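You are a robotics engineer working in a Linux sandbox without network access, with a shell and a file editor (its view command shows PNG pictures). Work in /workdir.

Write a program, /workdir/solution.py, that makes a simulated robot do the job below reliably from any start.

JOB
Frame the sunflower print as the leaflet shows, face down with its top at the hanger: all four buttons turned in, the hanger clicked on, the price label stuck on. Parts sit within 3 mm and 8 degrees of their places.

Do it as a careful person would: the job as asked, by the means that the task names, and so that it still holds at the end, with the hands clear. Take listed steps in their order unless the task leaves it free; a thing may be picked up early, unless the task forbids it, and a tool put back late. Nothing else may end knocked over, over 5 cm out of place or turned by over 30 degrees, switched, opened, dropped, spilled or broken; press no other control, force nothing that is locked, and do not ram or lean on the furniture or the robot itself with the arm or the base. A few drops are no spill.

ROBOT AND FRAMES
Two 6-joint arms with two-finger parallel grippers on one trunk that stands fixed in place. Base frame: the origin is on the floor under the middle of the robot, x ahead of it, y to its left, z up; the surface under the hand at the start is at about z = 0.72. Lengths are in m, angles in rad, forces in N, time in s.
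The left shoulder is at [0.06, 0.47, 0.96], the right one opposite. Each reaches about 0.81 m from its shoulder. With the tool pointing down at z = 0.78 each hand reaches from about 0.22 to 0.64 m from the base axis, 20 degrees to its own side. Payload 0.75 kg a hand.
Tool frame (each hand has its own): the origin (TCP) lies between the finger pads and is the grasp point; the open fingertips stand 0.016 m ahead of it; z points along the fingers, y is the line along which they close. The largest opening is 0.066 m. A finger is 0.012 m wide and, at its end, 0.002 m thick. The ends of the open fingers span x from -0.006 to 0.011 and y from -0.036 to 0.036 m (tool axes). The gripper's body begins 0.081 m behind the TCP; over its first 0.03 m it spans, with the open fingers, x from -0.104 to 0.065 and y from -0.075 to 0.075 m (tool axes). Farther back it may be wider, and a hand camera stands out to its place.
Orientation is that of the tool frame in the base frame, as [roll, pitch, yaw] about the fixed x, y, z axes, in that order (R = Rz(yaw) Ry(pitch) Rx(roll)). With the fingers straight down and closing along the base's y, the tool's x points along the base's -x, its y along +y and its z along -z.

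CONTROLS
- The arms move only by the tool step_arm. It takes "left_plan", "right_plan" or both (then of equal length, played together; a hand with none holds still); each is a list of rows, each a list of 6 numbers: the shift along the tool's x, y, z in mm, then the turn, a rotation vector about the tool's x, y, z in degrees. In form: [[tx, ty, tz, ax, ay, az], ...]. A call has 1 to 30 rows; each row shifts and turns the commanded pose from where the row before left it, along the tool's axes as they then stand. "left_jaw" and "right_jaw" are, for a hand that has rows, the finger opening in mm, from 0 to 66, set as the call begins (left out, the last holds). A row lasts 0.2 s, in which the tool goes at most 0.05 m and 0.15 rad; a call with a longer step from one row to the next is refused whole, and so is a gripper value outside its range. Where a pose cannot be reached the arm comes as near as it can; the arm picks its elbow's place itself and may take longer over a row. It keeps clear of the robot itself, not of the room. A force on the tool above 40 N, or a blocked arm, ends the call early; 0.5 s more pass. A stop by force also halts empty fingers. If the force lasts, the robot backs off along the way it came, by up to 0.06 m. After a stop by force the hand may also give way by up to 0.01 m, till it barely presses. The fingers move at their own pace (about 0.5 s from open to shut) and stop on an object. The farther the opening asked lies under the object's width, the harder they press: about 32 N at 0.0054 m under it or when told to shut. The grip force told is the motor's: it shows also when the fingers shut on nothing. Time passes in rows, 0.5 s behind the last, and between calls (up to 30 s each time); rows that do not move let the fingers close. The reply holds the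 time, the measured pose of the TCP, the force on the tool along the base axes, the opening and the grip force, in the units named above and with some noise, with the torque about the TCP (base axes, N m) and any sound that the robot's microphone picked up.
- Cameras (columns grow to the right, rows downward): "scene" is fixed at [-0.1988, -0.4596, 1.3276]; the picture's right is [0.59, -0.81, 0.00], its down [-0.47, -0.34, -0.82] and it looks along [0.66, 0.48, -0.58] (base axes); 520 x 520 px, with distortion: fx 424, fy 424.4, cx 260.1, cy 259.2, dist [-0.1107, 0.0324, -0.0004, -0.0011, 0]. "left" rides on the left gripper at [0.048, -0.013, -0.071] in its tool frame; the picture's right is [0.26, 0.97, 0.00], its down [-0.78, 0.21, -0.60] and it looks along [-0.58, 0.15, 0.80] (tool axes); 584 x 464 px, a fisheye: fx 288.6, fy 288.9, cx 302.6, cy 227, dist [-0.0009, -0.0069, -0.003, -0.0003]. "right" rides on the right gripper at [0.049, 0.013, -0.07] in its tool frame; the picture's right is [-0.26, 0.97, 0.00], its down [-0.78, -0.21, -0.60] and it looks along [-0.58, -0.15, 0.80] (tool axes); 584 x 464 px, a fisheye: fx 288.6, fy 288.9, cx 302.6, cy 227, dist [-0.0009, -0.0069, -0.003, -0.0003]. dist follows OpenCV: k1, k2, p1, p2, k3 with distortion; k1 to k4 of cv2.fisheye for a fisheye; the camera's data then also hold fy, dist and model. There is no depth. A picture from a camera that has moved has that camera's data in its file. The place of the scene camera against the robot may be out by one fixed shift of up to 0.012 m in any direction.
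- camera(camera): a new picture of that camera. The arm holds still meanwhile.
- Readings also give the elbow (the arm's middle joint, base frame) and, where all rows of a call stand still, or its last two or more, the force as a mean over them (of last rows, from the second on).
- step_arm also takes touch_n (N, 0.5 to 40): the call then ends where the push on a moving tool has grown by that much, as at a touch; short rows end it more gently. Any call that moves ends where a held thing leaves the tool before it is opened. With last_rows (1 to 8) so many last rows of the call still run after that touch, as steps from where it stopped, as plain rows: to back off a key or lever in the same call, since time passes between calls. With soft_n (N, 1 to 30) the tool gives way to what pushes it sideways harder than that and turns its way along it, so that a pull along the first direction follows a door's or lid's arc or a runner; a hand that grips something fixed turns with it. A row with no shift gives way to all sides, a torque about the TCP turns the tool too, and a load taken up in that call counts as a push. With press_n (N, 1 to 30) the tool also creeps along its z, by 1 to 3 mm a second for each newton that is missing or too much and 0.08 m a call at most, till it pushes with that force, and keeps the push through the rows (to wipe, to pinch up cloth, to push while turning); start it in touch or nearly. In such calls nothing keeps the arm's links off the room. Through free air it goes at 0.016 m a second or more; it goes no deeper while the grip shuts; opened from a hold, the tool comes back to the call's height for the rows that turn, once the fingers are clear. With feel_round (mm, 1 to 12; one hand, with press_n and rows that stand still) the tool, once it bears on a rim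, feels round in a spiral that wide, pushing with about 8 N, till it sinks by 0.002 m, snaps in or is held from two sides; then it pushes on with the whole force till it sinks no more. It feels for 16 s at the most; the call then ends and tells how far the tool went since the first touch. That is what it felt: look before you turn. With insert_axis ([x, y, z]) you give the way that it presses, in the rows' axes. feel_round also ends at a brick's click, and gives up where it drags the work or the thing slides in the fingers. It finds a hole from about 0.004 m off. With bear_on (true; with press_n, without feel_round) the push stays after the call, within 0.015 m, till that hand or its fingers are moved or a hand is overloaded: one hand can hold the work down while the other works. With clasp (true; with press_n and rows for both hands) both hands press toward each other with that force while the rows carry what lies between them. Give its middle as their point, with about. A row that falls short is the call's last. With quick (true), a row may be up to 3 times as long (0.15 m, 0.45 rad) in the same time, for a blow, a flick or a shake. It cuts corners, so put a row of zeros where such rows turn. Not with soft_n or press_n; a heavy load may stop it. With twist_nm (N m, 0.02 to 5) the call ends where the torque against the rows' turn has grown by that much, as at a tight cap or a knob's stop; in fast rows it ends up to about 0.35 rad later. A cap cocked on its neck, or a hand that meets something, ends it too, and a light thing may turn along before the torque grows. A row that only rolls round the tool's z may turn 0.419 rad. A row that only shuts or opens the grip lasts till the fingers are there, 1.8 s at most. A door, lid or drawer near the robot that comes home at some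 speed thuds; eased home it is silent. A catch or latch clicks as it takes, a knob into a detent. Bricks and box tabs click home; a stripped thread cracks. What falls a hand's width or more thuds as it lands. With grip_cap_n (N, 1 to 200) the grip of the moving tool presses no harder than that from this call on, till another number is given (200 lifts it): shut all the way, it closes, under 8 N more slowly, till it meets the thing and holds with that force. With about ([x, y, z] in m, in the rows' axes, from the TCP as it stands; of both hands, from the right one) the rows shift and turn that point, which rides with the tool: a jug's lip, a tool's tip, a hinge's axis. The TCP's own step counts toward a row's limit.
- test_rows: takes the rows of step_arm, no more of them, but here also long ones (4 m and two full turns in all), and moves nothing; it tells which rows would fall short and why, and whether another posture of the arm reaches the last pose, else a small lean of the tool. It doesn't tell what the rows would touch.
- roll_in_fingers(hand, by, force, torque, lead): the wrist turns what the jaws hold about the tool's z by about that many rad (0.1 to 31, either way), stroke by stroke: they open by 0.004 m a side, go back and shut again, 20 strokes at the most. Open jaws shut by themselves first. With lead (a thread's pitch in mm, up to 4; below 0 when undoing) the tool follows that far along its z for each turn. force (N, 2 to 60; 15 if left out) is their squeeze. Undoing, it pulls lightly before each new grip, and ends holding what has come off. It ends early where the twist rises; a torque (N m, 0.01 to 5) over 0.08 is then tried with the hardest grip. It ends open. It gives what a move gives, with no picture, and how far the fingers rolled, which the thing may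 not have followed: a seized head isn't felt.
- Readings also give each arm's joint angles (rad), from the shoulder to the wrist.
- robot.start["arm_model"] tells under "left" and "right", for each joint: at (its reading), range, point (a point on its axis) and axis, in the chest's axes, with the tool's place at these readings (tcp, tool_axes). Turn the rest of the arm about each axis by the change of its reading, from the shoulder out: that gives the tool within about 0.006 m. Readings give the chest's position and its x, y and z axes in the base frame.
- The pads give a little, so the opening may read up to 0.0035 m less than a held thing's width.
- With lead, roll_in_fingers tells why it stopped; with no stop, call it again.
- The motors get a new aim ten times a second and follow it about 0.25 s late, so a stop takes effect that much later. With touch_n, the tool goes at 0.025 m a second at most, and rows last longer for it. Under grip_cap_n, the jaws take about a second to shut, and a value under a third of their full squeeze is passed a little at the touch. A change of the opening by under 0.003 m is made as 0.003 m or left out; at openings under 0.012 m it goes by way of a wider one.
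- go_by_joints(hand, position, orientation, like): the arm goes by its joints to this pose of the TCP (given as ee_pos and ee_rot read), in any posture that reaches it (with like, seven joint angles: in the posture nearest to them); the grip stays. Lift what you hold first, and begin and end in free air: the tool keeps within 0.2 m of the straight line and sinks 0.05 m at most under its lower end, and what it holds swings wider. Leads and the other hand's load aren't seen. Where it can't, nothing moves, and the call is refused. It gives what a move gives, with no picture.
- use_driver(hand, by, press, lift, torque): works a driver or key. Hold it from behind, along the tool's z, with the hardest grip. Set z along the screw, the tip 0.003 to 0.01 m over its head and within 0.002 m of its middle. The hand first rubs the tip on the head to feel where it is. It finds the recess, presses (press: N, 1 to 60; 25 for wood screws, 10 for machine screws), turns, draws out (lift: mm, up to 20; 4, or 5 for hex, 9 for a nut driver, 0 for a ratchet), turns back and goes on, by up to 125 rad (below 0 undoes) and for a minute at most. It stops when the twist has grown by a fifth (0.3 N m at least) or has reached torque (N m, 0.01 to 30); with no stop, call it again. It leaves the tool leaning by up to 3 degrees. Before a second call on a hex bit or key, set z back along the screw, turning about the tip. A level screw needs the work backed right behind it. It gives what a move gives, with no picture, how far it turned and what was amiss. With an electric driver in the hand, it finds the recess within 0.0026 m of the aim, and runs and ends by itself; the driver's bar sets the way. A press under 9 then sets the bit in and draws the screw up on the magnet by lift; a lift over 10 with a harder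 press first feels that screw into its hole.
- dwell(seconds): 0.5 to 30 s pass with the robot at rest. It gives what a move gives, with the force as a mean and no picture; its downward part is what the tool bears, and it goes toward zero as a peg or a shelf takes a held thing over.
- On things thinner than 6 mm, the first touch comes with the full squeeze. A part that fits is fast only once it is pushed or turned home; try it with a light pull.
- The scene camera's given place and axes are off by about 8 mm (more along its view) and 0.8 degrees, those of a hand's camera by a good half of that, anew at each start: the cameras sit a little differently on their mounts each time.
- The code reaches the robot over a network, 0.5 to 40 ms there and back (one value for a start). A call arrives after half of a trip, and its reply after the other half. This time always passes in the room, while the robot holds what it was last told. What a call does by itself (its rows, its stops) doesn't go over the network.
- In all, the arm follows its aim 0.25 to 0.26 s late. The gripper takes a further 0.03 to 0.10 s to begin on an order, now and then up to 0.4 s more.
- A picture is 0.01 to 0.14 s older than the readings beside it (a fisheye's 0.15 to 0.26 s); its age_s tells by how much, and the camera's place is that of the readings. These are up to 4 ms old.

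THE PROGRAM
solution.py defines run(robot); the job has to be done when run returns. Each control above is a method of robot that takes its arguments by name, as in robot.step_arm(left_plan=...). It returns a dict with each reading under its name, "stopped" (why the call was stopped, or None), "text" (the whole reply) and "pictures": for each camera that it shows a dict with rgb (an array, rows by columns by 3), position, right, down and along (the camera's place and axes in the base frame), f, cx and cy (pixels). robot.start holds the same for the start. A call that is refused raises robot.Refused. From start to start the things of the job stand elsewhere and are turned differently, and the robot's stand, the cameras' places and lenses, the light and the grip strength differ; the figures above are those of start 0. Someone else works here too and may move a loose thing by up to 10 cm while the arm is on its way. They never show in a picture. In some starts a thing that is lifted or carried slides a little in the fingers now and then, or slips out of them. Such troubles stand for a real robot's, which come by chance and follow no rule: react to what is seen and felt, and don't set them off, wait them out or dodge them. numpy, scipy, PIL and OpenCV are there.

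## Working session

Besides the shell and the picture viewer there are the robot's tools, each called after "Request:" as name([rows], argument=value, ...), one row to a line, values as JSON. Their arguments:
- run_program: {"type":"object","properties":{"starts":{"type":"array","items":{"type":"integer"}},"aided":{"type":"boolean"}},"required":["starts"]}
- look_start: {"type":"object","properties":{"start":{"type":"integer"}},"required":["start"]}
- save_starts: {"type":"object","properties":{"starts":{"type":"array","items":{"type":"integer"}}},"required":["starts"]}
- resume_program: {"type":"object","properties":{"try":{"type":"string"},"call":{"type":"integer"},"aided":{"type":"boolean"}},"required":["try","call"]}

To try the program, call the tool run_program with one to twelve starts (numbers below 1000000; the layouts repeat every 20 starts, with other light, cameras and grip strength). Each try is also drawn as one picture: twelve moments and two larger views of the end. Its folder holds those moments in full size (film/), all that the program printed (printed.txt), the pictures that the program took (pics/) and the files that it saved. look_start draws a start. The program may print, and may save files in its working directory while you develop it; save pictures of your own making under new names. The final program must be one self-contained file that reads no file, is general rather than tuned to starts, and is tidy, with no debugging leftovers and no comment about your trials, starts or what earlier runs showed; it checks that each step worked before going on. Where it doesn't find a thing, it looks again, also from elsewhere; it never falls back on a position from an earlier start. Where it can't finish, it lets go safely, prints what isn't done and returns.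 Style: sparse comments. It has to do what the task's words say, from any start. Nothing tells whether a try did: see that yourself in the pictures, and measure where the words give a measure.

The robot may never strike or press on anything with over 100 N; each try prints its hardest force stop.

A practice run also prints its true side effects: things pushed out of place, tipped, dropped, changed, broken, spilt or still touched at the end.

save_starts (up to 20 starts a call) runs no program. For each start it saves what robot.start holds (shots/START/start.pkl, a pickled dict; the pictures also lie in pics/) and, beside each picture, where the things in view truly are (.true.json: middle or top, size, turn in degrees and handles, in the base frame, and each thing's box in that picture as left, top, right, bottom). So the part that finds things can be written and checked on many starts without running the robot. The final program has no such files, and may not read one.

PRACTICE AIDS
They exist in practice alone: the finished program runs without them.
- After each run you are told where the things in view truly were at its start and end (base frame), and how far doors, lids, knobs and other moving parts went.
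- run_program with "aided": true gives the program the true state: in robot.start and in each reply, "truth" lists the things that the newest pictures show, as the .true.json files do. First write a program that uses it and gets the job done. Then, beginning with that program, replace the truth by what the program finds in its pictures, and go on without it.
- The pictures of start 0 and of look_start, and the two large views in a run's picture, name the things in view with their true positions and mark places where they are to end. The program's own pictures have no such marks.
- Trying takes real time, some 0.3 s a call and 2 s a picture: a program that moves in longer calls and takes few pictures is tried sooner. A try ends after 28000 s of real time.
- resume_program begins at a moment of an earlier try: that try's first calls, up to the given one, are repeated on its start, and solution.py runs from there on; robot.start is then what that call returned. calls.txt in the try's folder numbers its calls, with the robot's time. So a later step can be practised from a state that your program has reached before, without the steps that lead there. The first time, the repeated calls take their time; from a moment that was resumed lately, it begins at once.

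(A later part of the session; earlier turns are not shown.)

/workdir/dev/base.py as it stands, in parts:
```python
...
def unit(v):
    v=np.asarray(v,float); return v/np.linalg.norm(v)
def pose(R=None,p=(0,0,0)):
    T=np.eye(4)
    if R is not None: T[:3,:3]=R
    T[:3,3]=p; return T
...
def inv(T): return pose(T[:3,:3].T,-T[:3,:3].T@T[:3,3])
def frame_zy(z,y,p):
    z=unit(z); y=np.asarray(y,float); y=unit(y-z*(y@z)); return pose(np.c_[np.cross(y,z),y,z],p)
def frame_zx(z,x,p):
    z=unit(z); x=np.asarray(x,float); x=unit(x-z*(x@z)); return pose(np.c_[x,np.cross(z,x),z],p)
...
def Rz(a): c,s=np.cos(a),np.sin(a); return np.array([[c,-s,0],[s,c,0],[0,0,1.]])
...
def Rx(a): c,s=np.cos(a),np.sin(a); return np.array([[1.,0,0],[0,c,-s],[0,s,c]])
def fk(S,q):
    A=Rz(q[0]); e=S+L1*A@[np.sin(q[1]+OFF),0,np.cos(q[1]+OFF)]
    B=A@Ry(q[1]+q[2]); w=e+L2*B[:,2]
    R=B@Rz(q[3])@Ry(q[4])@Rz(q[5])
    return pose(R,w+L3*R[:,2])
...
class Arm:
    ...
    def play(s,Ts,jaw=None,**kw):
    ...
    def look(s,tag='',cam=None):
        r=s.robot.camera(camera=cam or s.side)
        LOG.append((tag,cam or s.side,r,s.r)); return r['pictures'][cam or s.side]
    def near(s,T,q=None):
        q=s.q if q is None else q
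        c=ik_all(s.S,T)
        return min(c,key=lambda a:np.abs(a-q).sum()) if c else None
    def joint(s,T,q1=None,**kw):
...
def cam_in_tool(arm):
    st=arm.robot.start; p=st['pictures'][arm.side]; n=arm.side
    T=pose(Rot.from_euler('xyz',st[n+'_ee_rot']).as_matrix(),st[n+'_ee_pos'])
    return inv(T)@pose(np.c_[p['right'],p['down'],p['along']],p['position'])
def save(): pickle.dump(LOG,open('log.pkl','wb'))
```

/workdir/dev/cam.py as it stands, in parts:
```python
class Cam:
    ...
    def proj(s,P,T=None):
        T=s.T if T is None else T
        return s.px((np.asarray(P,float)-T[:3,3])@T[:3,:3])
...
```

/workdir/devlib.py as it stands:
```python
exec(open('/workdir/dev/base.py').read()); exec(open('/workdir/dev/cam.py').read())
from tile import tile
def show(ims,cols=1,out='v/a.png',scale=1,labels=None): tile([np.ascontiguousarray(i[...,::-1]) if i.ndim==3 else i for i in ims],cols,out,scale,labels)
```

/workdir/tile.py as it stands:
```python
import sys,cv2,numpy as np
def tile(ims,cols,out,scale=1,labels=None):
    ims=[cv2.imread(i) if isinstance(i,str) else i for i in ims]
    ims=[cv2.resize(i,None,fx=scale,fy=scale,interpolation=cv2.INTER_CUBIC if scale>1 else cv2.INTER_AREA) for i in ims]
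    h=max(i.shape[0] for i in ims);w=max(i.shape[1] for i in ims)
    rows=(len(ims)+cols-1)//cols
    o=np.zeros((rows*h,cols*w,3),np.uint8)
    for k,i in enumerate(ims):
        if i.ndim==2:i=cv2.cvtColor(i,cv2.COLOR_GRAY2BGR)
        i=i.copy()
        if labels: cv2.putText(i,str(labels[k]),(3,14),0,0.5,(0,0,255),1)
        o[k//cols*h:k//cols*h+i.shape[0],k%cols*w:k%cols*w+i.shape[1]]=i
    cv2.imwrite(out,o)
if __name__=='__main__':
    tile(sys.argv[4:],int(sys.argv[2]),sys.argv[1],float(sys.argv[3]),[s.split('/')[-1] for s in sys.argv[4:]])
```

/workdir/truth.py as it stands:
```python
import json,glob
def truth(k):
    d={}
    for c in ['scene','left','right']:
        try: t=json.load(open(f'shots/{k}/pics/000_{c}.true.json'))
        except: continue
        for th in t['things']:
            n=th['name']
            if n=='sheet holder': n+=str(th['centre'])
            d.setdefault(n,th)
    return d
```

View /workdir/v/a.png

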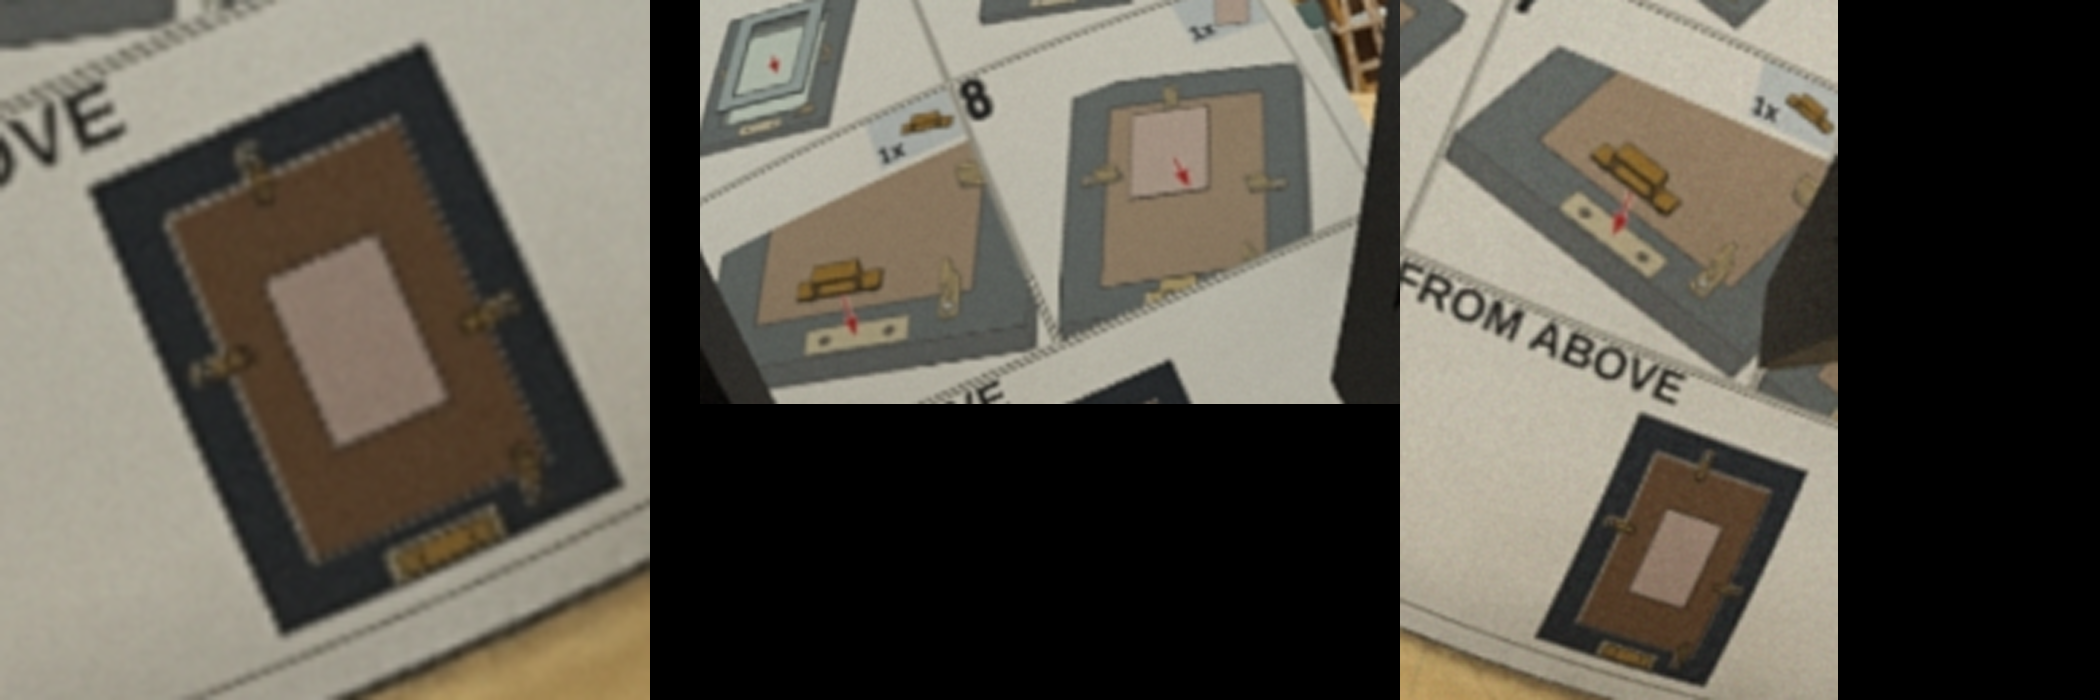

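View /workdir/v/b.png

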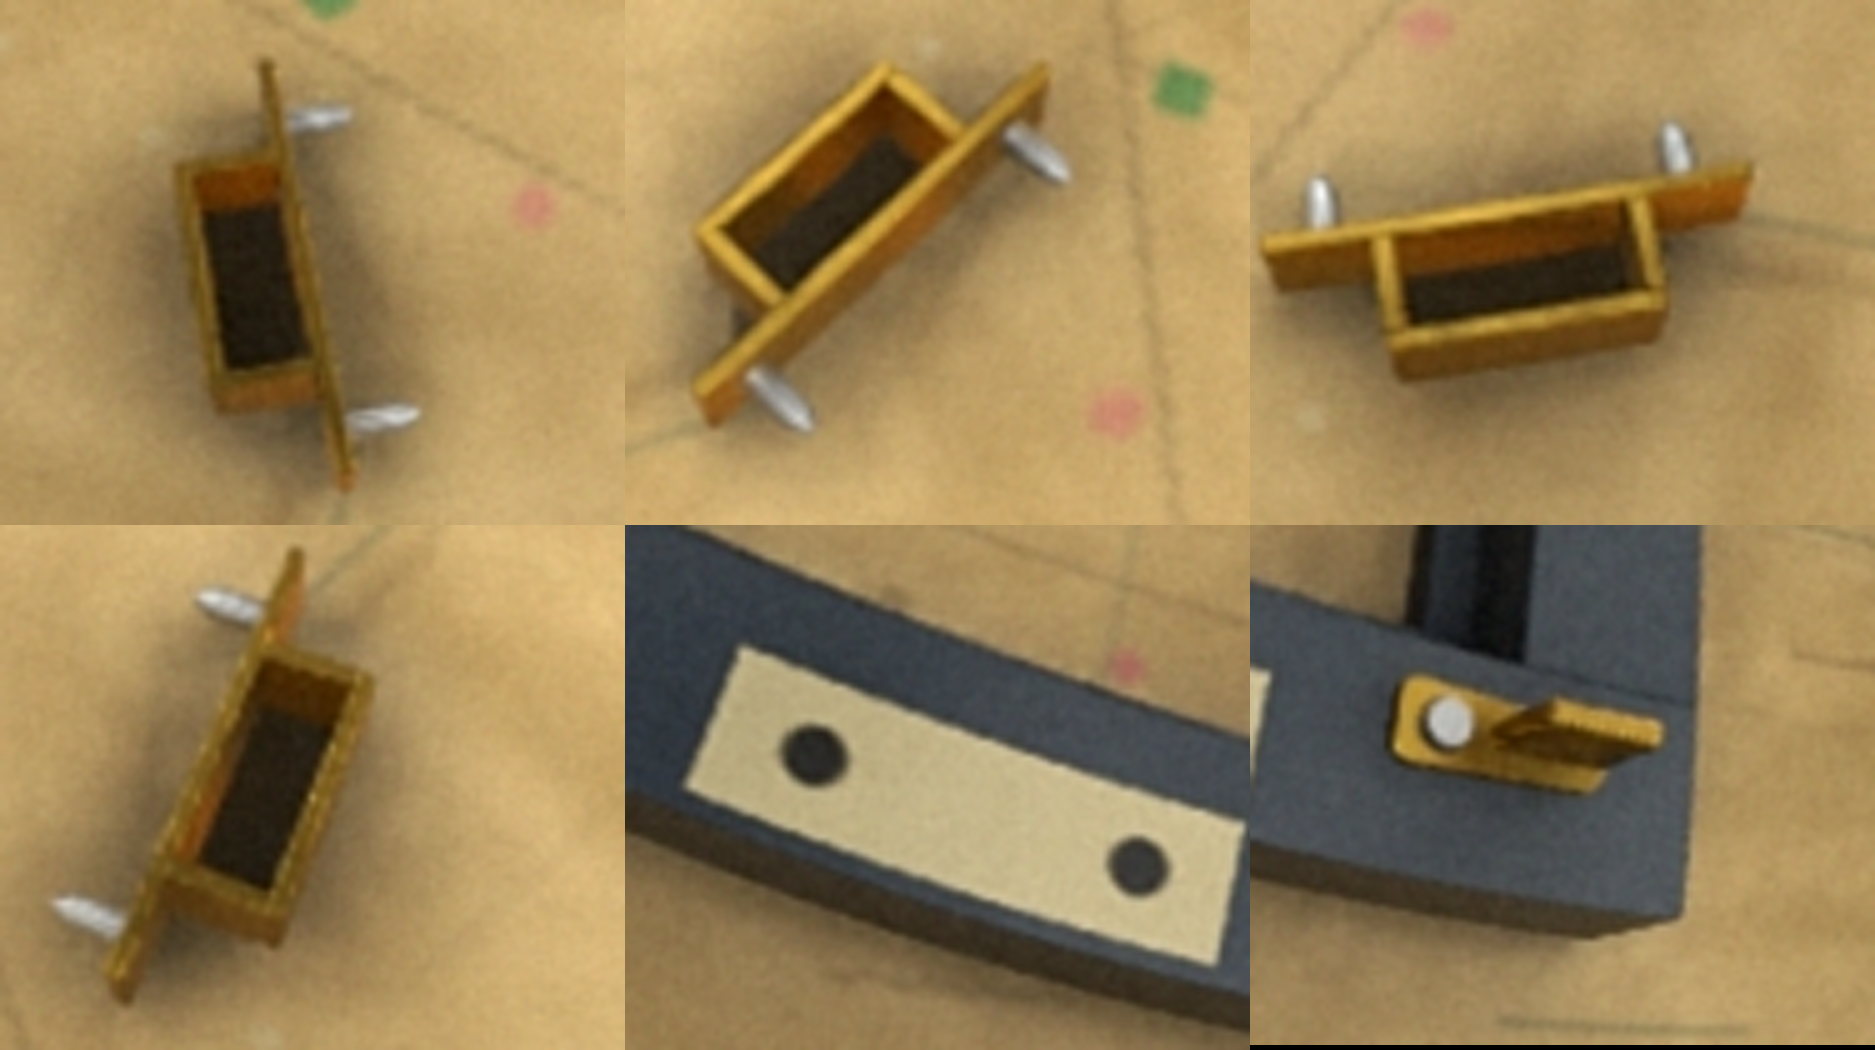

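```bash
cd /workdir; cat > dev/e2.py <<'E'
def aim(arm,C,eye,target,up):
    z=unit(np.array(target)-eye); 
    Tc=frame_zy(z,up,eye)
    return Tc@inv(C)
def run(robot):
    L=Arm(robot,'left'); R=Arm(robot,'right')
    tr={t['name']:t for t in robot.start['truth']}
    f=np.array(tr['picture frame']['centre'])
    rng=np.random.default_rng(1)
    H=[]
    for A,B,sg in [(L,R,1),(R,L,-1)]:
        B.joint(frame_zx([0,0,-1],[-1,0,0],[0.3,-0.35*sg,1.05]))
        C=cam_in_tool(A)
        n=0
        while n<14:
            eye=f+[rng.uniform(-0.15,0.08),rng.uniform(-0.06,0.12)*sg,rng.uniform(0.2,0.27)]
            a=rng.uniform(-np.pi,np.pi)
            T=aim(A,C,eye,f,[np.cos(a),np.sin(a),0])
            T=T@pose(C[:3,:3]@Rx(-0.25)@C[:3,:3].T)
            q=A.near(T)
            if q is None or abs(q[4])<0.25 or abs(q[3])>2.2 or T[2,3]<0.83: continue
            q0=A.near(A.cmd)
            P=[fk(A.S,q0+(q-q0)*s) for s in np.linspace(0,1,15)]
            if min(p[2,3] for p in P)<0.83 or max(p[0,3] for p in P)>0.52 or min(p[1,3]*sg for p in P)<-0.2: continue
            A.joint(T); A.play([T]*2); A.look('err'); n+=1
        A.joint(frame_zx([0,0,-1],[-1,0,0],[0.38,0.1*sg,0.95]))
        for g in [66,44,22,10,0]:
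            A.play([A.cmd]*5,jaw=g); A.look('gap')
        A.play([A.cmd]*4,jaw=66)
        if sg==1:
          for j in range(6):
            q=A.near(A.cmd)
            for d in [1]*8+[-1]*10+[1]*2:
                q[j]+=d*0.005
                A.play([fk(A.S,q)]); H.append((j,q.copy(),A.q.copy(),A.T.copy(),A.F.copy()))
        A.joint(frame_zx([0,0,-1],[-1,0,0],[0.3,0.35*sg,1.05]))
    pickle.dump(H,open('hyst.pkl','wb'))
    save()
E
cat dev/base.py dev/e2.py > solution.py
```

```text
(no output)
```

Request:
run_program(starts=[13], aided=true)

```text
start 13: the program ran to its end; ended at 275 s after 234 calls; force stops 0; side effects: none; picture: runs/005_start13/film.png
truly, at the start (base frame, m): picture frame middle [0.389, -0.051, 0.728], turned -92.0 degrees; glass pane middle [0.464, 0.325, 0.802], turned -95.0 degrees; window mat middle [0.522, -0.261, 0.802], turned -108.0 degrees; sunflower print middle [0.587, 0.413, 0.802], turned -66.0 degrees; backing board middle [0.68, -0.268, 0.802], turned -79.0 degrees; price label middle [0.297, -0.309, 0.795], turned -60.0 degrees; picture hanger middle [0.408, 0.113, 0.725], turned -155.0 degrees; left turn button middle [0.393, 0.009, 0.741], turned to 0.0 degrees (shut 0.0, open 90.0); label feeder middle [0.337, -0.286, 0.757], turned -60.0 degrees; bottom turn button middle [0.475, -0.034, 0.741], turned to 0.0 degrees (shut 0.0, open 90.0); top turn button middle [0.301, -0.101, 0.741], turned to 0.0 degrees (shut 0.0, open 90.0); right turn button middle [0.385, -0.112, 0.741], turned to 0.0 degrees (shut 0.0, open 90.0); sheet holder middle [0.521, -0.261, 0.731], turned -108.0 degrees; hanger block middle [0.34, 0.34, 0.729], turned -90.0 degrees; sheet holder middle [0.466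, 0.325, 0.731], turned -95.0 degrees; framing leaflet middle [0.725, 0.045, 0.853], turned -90.0 degrees
truly, at the end (base frame, m): picture frame middle [0.389, -0.051, 0.728], turned -92.0 degrees; glass pane middle [0.464, 0.325, 0.802], turned -95.0 degrees; window mat middle [0.522, -0.261, 0.802], turned -108.0 degrees; sunflower print middle [0.587, 0.413, 0.802], turned -66.0 degrees; backing board middle [0.68, -0.268, 0.802], turned -79.0 degrees; price label middle [0.297, -0.309, 0.795], turned -60.0 degrees; picture hanger middle [0.408, 0.113, 0.725], turned -155.0 degrees; label feeder middle [0.337, -0.286, 0.757], turned -60.0 degrees; hanger block middle [0.34, 0.34, 0.729], turned -90.0 degrees; sheet holder middle [0.466, 0.325, 0.731], turned -95.0 degrees; top turn button middle [0.301, -0.101, 0.741], turned to 0.0 degrees (shut 0.0, open 90.0); sheet holder middle [0.521, -0.261, 0.731], turned -108.0 degrees; right turn button middle [0.385, -0.112, 0.741], turned to 0.0 degrees (shut 0.0, open 90.0); sheet holder middle [0.588, 0.414, 0.731], turned -66.0 degrees
truly, parts that move: left turn button turns from 0 (shut) to 90 (open) degrees: 0 at the start, 0 to 0 on the way, 0 at the end; bottom turn button turns from 0 (shut) to 90 (open) degrees: 0 at the start, 0 to 0 on the way, 0 at the end; top turn button turns from 0 (shut) to 90 (open) degrees: 0 at the start, 0 to 0 on the way, 0 at the end; right turn button turns from 0 (shut) to 90 (open) degrees: 0 at the start, 0 to 0 on the way, 0 at the end
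6  2.037 -0.328  0.4    2.363] None [] 0.5
right t=233.9 dp [-1.0752 -1.2091  2.2573] dr [-0.1 -0.4 -0.1] F [ -6.1 -10.2  -0.4] q [ 1.009  0.534  1.44  -0.293  0.993 -0.567] None [] 3.4
right t=236.8 dp [-0.454  -1.2105  2.2305] dr [-0.3 -0.4 -0.1] F [ -8.  -12.2  -0.6] q [ 0.965  0.705  1.194 -0.279  1.234 -1.744] None [] 2.0
right t=237.8 dp [-0.2532 -1.2182  2.3132] dr [-0.3 -0.4 -0. ] F [ -7.4 -10.8  -0.1] q [ 0.965  0.705  1.192 -0.279  1.236 -1.745] None [] 0.5
right t=244.6 dp [  1.6574  -2.5361 -11.6874] dr [-1.7  0.1 -0. ] F [ 3.8 10.5 -0.9] q [ 1.115  0.401  1.656 -0.438  0.792  1.225] None [] 3.8
right t=248.1 dp [ 2.1656 -1.6705 -9.3619] dr [-1.8  0.  -0.2] F [ 3.9 10.1 -1.8] q [ 1.192  0.232  1.885 -0.515  0.579  2.709] None [] 2.0
right t=249.1 dp [ 1.6751 -1.2903 -9.1872] dr [-1.6 -0.1 -0.1] F [ 3.5 10.3 -1.8] q [ 1.192  0.23   1.888 -0.513  0.572  2.707] None [] 0.8
right t=254.5 dp [-0.427  -0.7954  2.8769] dr [-0.3 -0.5  0.2] F [-6.7 -6.   1.4] q [0.752 0.393 1.824 0.606 0.731 0.353] None [] 2.9
right t=255.5 dp [-0.0474 -0.493   3.2595] dr [-0.1 -0.5  0.3] F [-3.5 -3.7  1.2] q [0.75  0.393 1.824 0.613 0.731 0.344] None [] 0.6
right t=258.4 dp [ 1.828  -1.797   2.2429] dr [ 0.1 -0.2 -0.6] F [-12.4 -15.4  -3.2] q [ 0.895  0.922  0.656  0.054  1.859 -0.005] None [] 1.6
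right t=259.4 dp [ 1.9271 -1.8965  1.7242] dr [-0.3 -0.2 -0.2] F [-6.8 -8.1 -1. ] q [ 0.897  0.93   0.642  0.051  1.869 -0.007] None [] 0.5
right t=261.8 dp [ -1.1   1.3 -12.2] dr [-1.3  1.1  0.6] F [10.1 11.7  1.7] q [0.862 0.518 1.232 0.    1.422 0.85 ] None [] 1.3
right t=263.3 dp [ -1.2   0.8 -12.4] dr [-1.3  1.1  0.5] F [ 9.4 11.2  1.2] q [0.86  0.517 1.236 0.    1.421 0.852] None [] 1.2
right t=265.1 dp [ -0.9   0.5 -11.9] dr [-1.3  1.   0.4] F [ 5.9  8.3 -0.9] q [ 0.86   0.517  1.236 -0.002  1.421  0.853] None [] 0.9
right t=266.9 dp [ -0.8   0.2 -11.7] dr [-1.3  1.   0.2] F [ 6.3  8.8 -0.4] q [ 0.86   0.515  1.236 -0.002  1.421  0.855] None [] 0.9
right t=268.6 dp [ -0.6  -0.  -11.4] dr [-1.3  0.9  0.2] F [ 5.3  6.  -0.1] q [ 0.86   0.515  1.237 -0.002  1.419  0.855] None [] 1.0
right t=270.4 dp [ -0.4  -0.  -11.7] dr [-1.3  0.8  0.2] F [ 8.9 11.   1. ] q [ 0.86   0.513  1.239 -0.003  1.415  0.855] None [] 0.9
right t=273.1 dp [ -0.7  -0.5 -11.3] dr [-1.5  0.9  0.3] F [-5.4 -7.6 -2.5] q [ 0.86   0.513  1.239 -0.005  1.421  0.855] None [] 1.3
right t=275.2 dp [ 2.5  3.  -0.4] dr [-0.  -0.2  0.1] F [6.1 4.  2.4] q [ 0.469 -0.29   1.911  0.     1.517  0.468] None [] 1.2
```

```bash
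cd /workdir; python3 - <<'E'
from devlib import *
H=pickle.load(open('runs/005_start13/hyst.pkl','rb'))
for j in range(6):
    h=[x for x in H if x[0]==j]
    print(j,' '.join('%3.0f'%((x[2][j]-h[0][1][j])*1000+5) for x in h))
print(' ',' '.join('%3.0f'%((x[1][j]-h[0][1][j])*1000+5) for x in h))
log=pickle.load(open('runs/005_start13/log.pkl','rb'))
show([l[2]['pictures'][l[1]]['rgb'] for l in log if l[0]=='err'],7,scale=0.45)
g=[l for l in log if l[0]=='gap']
print([l[3][l[1]+'_finger_gap'] for l in g])
show([(255*(l[2]['pictures'][l[1]]['rgb']/255)**0.6).astype(np.uint8) for l in [g[0],g[2],g[4],g[5],g[7],g[9]]],3,'v/b.png')
E
```

```text
0   5   8  12  22  22  27  34  39  39  34  31  27  20  15  10   3   1  -2  -2  -1
1  16  16  16  16  16  16  16  25  25  25  25  25  25  25  25  23  21  16  14  14
2  -0   4   9  13  21  21  30  34  34  34  32  20  20  16  13   7   4  -1  -3  -1
3   2   3  10  14  23  23  30  35  35  35  24  24  17   9   7  -2  -2 -10 -10  -3
4   2  12  12  19  21  31  31  38  42  38  38  24  24  23  16  12   3   2  -4  -4
5   5   8  13  18  24  29  29  38  39  32  32  27  22  17  12   6   1  -4  -4   1
    5  10  15  20  25  30  35  40  35  30  25  20  15  10   5  -0  -5 -10  -5  -0
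[0.0659, 0.0442, 0.0221, 0.0099, 0.0, 0.0659, 0.0442, 0.0221, 0.0099, 0.0]
```

View /workdir/v/a.png

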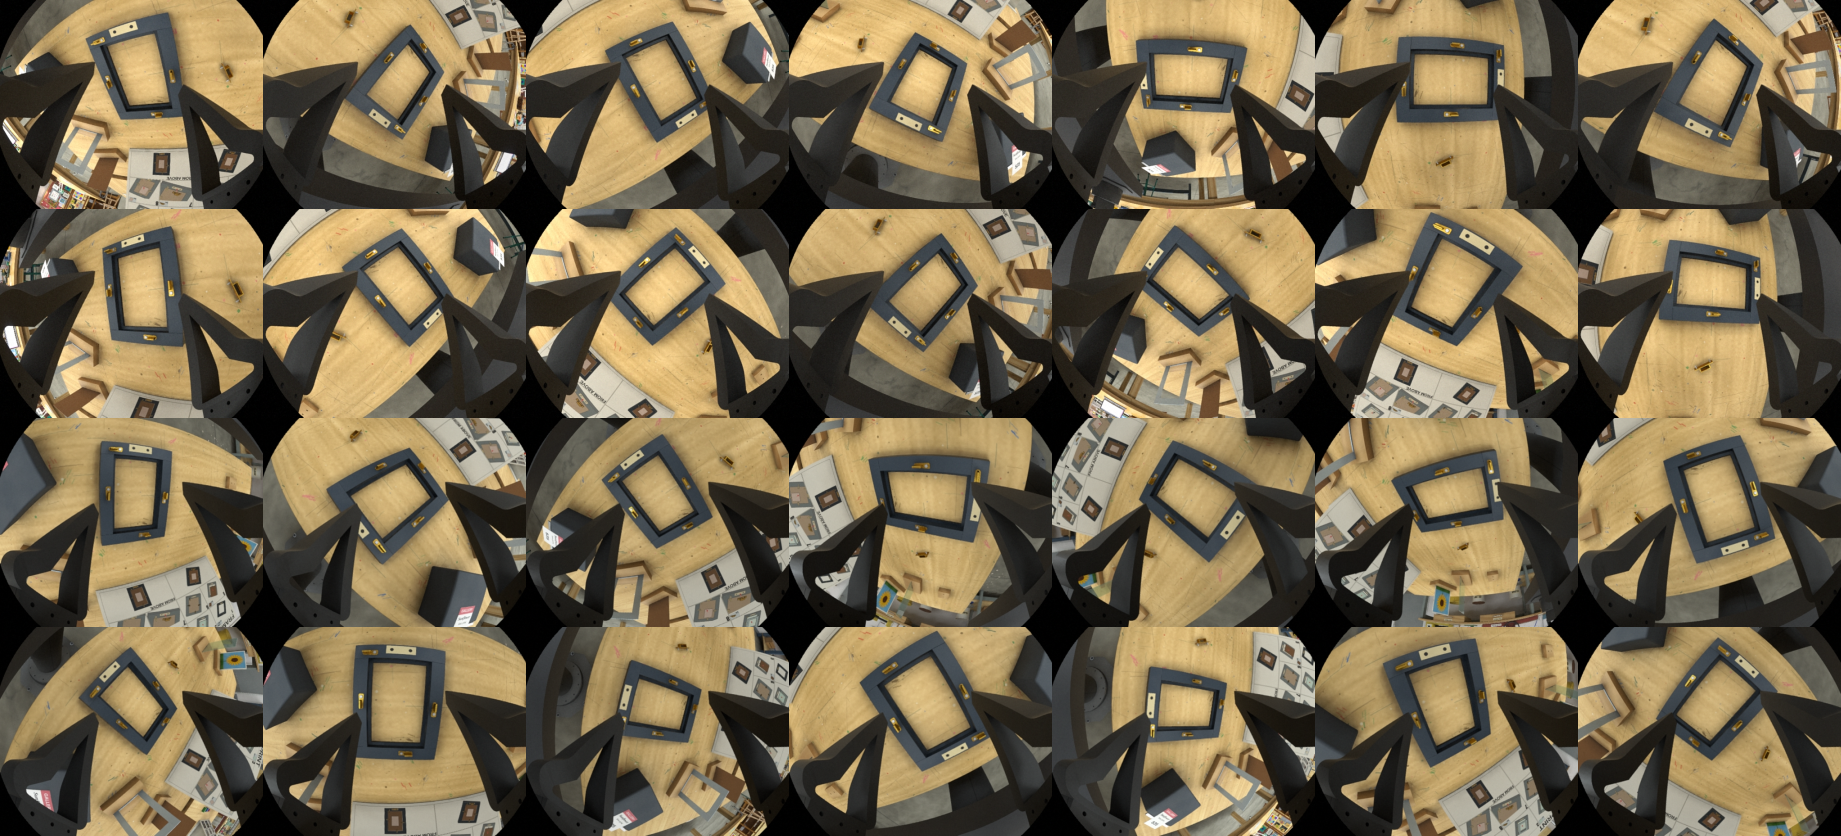

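View /workdir/v/b.png

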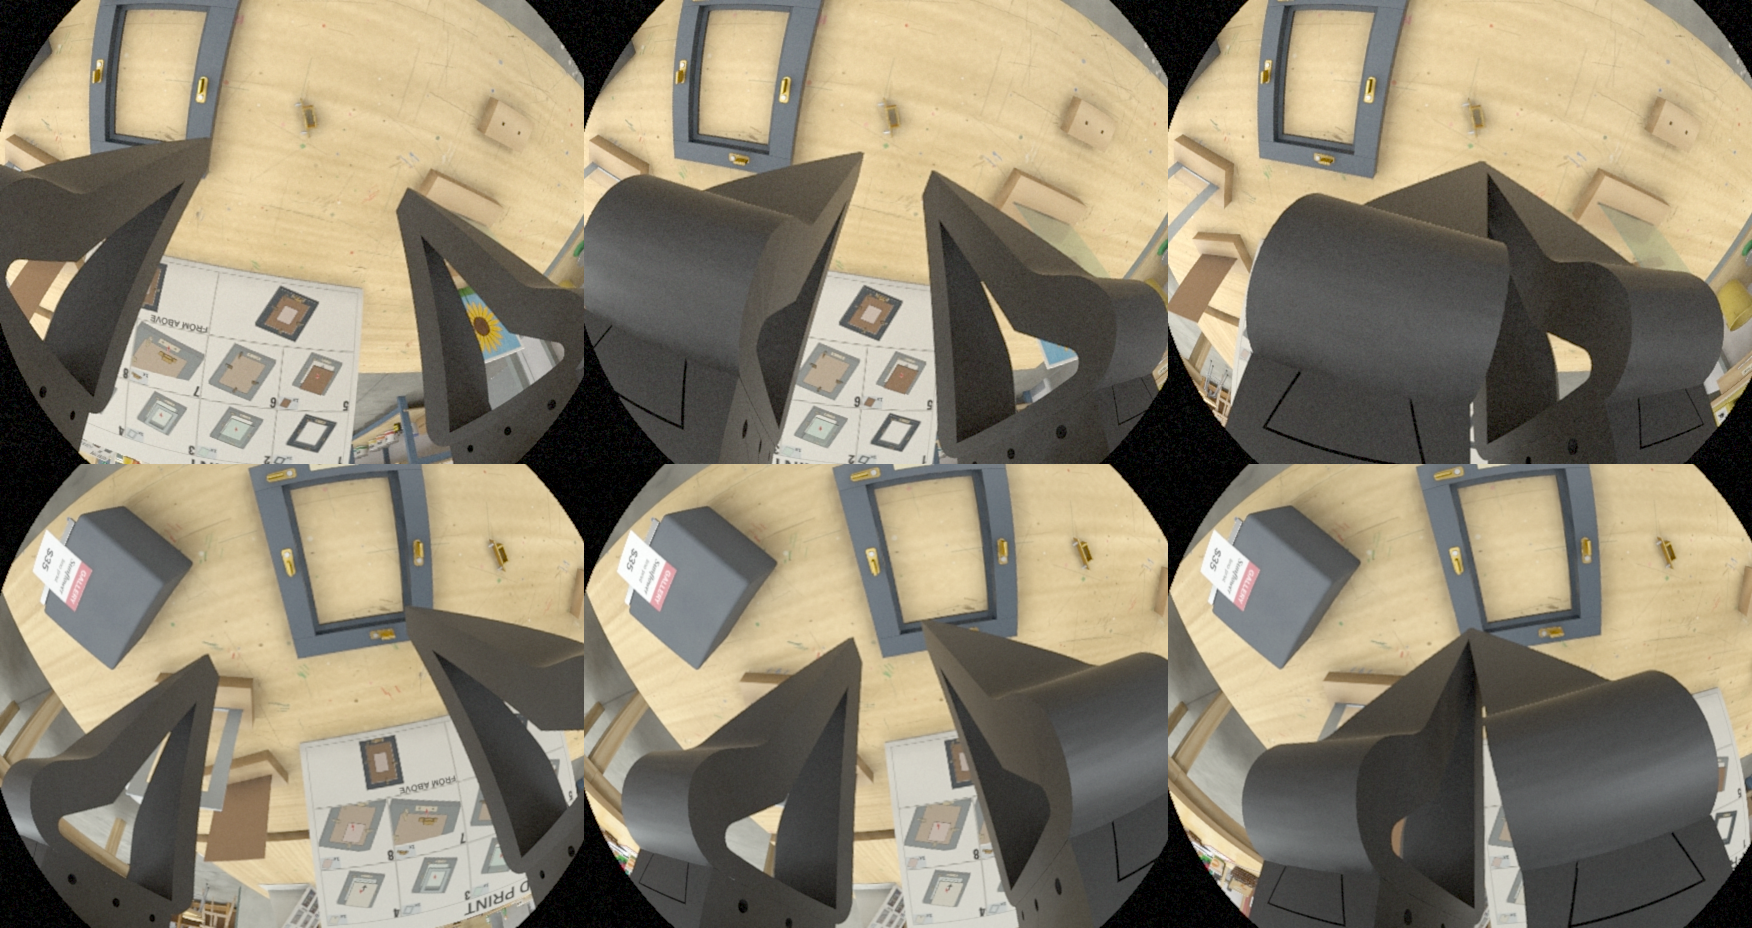

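```bash
cd /workdir; python3 - <<'E'
from devlib import *
from truth import truth
P={}
for k in range(20):
    t=truth(k); f=t['picture frame']
    for n in ['left','right','top','bottom']:
        b=t.get(n+' turn button')
        if b:
            R=Rz(np.radians(f['yaw'])); P.setdefault(n,[]).append(np.r_[(np.array(b['pivot'])-f['centre'])@R,(np.array(b['handles'][0])-b['pivot'])@R,(np.array(b['centre'])-b['pivot'])@R])
for n in P: print(n,(np.mean(P[n],0)*1000).round(1))
log=pickle.load(open('runs/005_start13/log.pkl','rb'))
g=[l for l in log if l[0]=='gap']
ims=[]
for l in g[:2]:
    im=(255*(l[2]['pictures'][l[1]]['rgb']/255)**0.45).astype(np.uint8)
    im=cv2.resize(im[110:],None,fx=2.5,fy=2.5,interpolation=cv2.INTER_CUBIC); ims.append(im)
show(ims,1)
E
```

```text
left [-60.6  12.1   8.   -0.2 -11.9   8.   -0.   -9.8   5. ]
right [ 60.7 -12.2   8.   -0.1  12.1   8.   -0.1   9.9   5. ]
top [ 41.8 -85.9   8.   12.    0.2   8.    9.9   0.1   5. ]
bottom [-10.   85.8   8.  -11.9  -0.1   8.   -9.7  -0.1   5. ]
```

View /workdir/v/a.png

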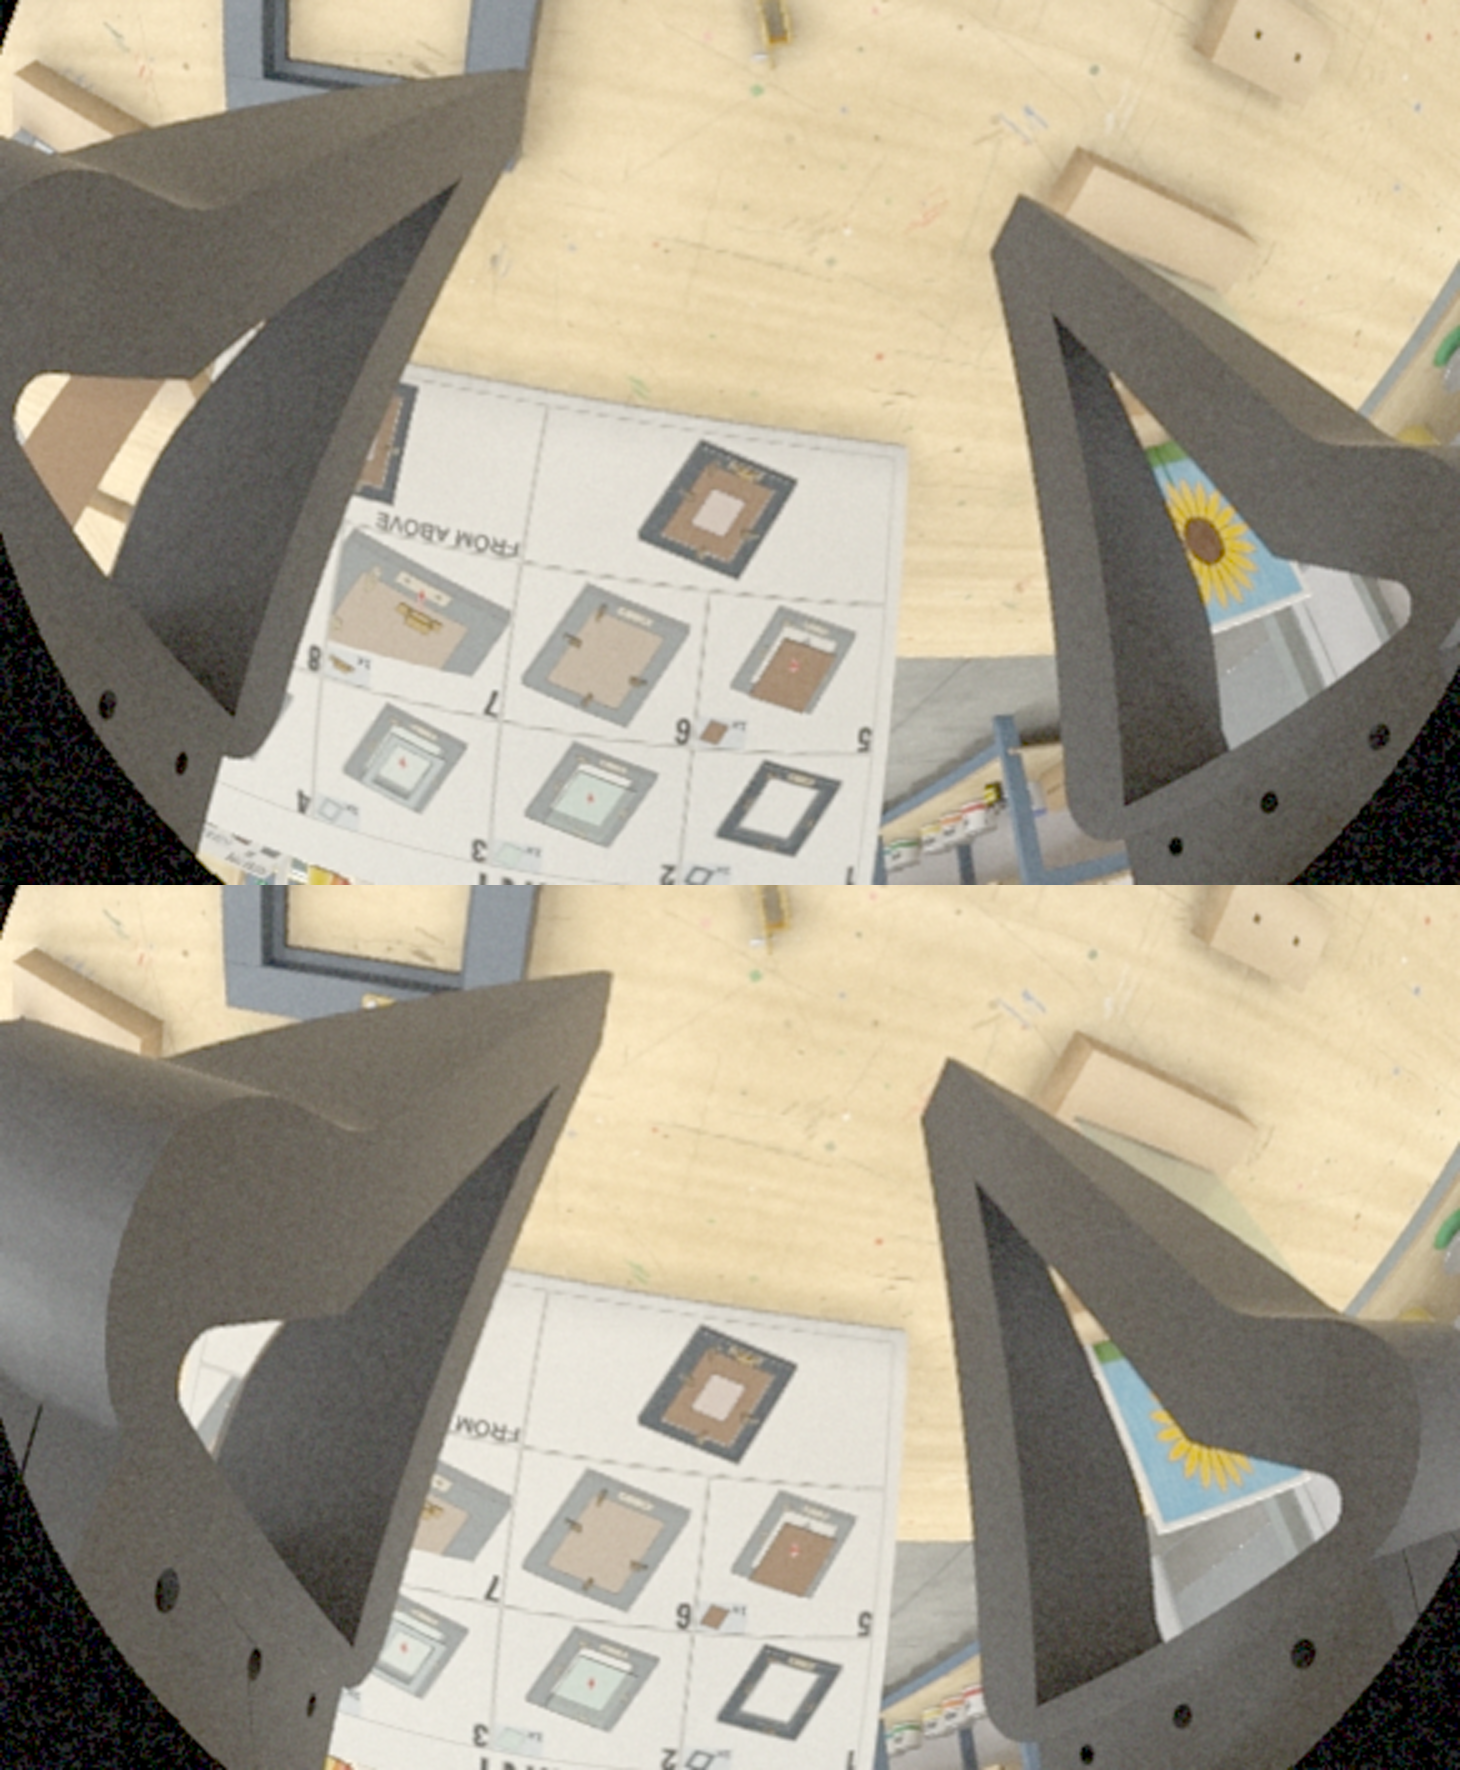

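```bash
cd /workdir; python3 - <<'E'
from devlib import *
log=pickle.load(open('runs/005_start13/log.pkl','rb'))
g=[l for l in log if l[0]=='gap']
def TT(r,n): return pose(Rot.from_euler('xyz',r[n+'_ee_rot']).as_matrix(),r[n+'_ee_pos'])
c=Cam(g[0][2]['pictures']['left']); C=inv(TT(g[0][3],'left'))@c.T; print(C)
pts={'A':[(-1,528,68,612,86),(1,1020,195,948,173)],'B':[(-1,522,150,601,157),(1,991,252,921,233)],'apex':[(-1,460,179,556,202),(1,1053,313,976,295)],'base':[(-1,235,716,353,760),(1,1125,806,1038,820)],
'h1':[(-1,181,762,312,818),(1,1176,846,1087,869)],'h2':[(-1,107,704,254,778),(1,1269,802,1182,831)],'bulge':[(-1,195,378,345,430),(1,1273,554,1192,556)],'neck':[(-1,205,210,362,246),(1,1318,441,1232,427)],'round':[(-1,80,172,275,210),(1,1420,447,1340,435)]}
from scipy.optimize import least_squares
names=list(pts)
def res(x):
    out=[]; Cc=C.copy(); Cc[1,3]+=x[0]
    for i,n in enumerate(names):
        p=x[1+3*i:4+3*i]
        for s,u0,v0,u1,v1 in pts[n]:
            for gap,u,v in [(0.0659,u0,v0),(0.0442,u1,v1)]:
                out+=list(c.proj([p[0],s*(p[1]+gap/2),p[2]],Cc)-[(u+.5)/2.5-.5,(v+.5)/2.5-.5+110])
    return out
r=least_squares(res,np.r_[0,np.tile([0,0,-0.02],len(names))],loss='soft_l1')
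print(r.x[0]*1000)
for i,n in enumerate(names): print(n,(r.x[1+3*i:4+3*i]*1000).round(1),np.round(r.fun[8*i:8*i+8],1))
show([cv2.imread(f'shots/{k}/pics/000_{s}.png')[100:280,130:470,::-1] for s in ['left','right'] for k in range(10)],5)
E
```

```text
[[ 0.2555 -0.776  -0.5766  0.0483]
 [ 0.9668  0.2053  0.1521 -0.012 ]
 [ 0.0004 -0.5963  0.8027 -0.0707]
 [ 0.      0.      0.      1.    ]]
-0.527384243831368
A [14.8 -0.2 11.2] [-0.4  1.2  0.1  0.7  0.  -1.2  0.4 -0.8]
B [ 5.2 -0.6 10.4] [-0.7 -2.8  0.4  1.1 -0.2 -0.1 -0.1  0.2]
apex [ 8.6  1.6 -6.8] [-0.3  0.7  0.1 -0.5  0.1  0.  -0.1 -0.2]
base [-10.1   6.7 -59.6] [-0.6  0.   0.1  0.4  0.  -0.6 -0.5 -0.1]
h1 [ -4.8   7.2 -66. ] [ 0.2  0.2 -0.3  0.2  0.2 -0.3 -0.2 -0.2]
h2 [  6.8   7.4 -66. ] [ 0.2  0.2 -0.2  0.   0.1 -0.1 -0.1 -0.2]
bulge [ 17.1   5.4 -47.6] [-0.8  1.1  0.2 -0.7  0.7  0.3 -1.3 -0.7]
neck [ 25.6   5.6 -42.6] [-0.3  0.6  0.   0.8 -0.7 -1.3  1.3 -1.3]
round [ 32.6   5.5 -50.3] [ 6.2 -0.1 -0.6  1.  -0.1 -0.2  3.8 -0.6]
```

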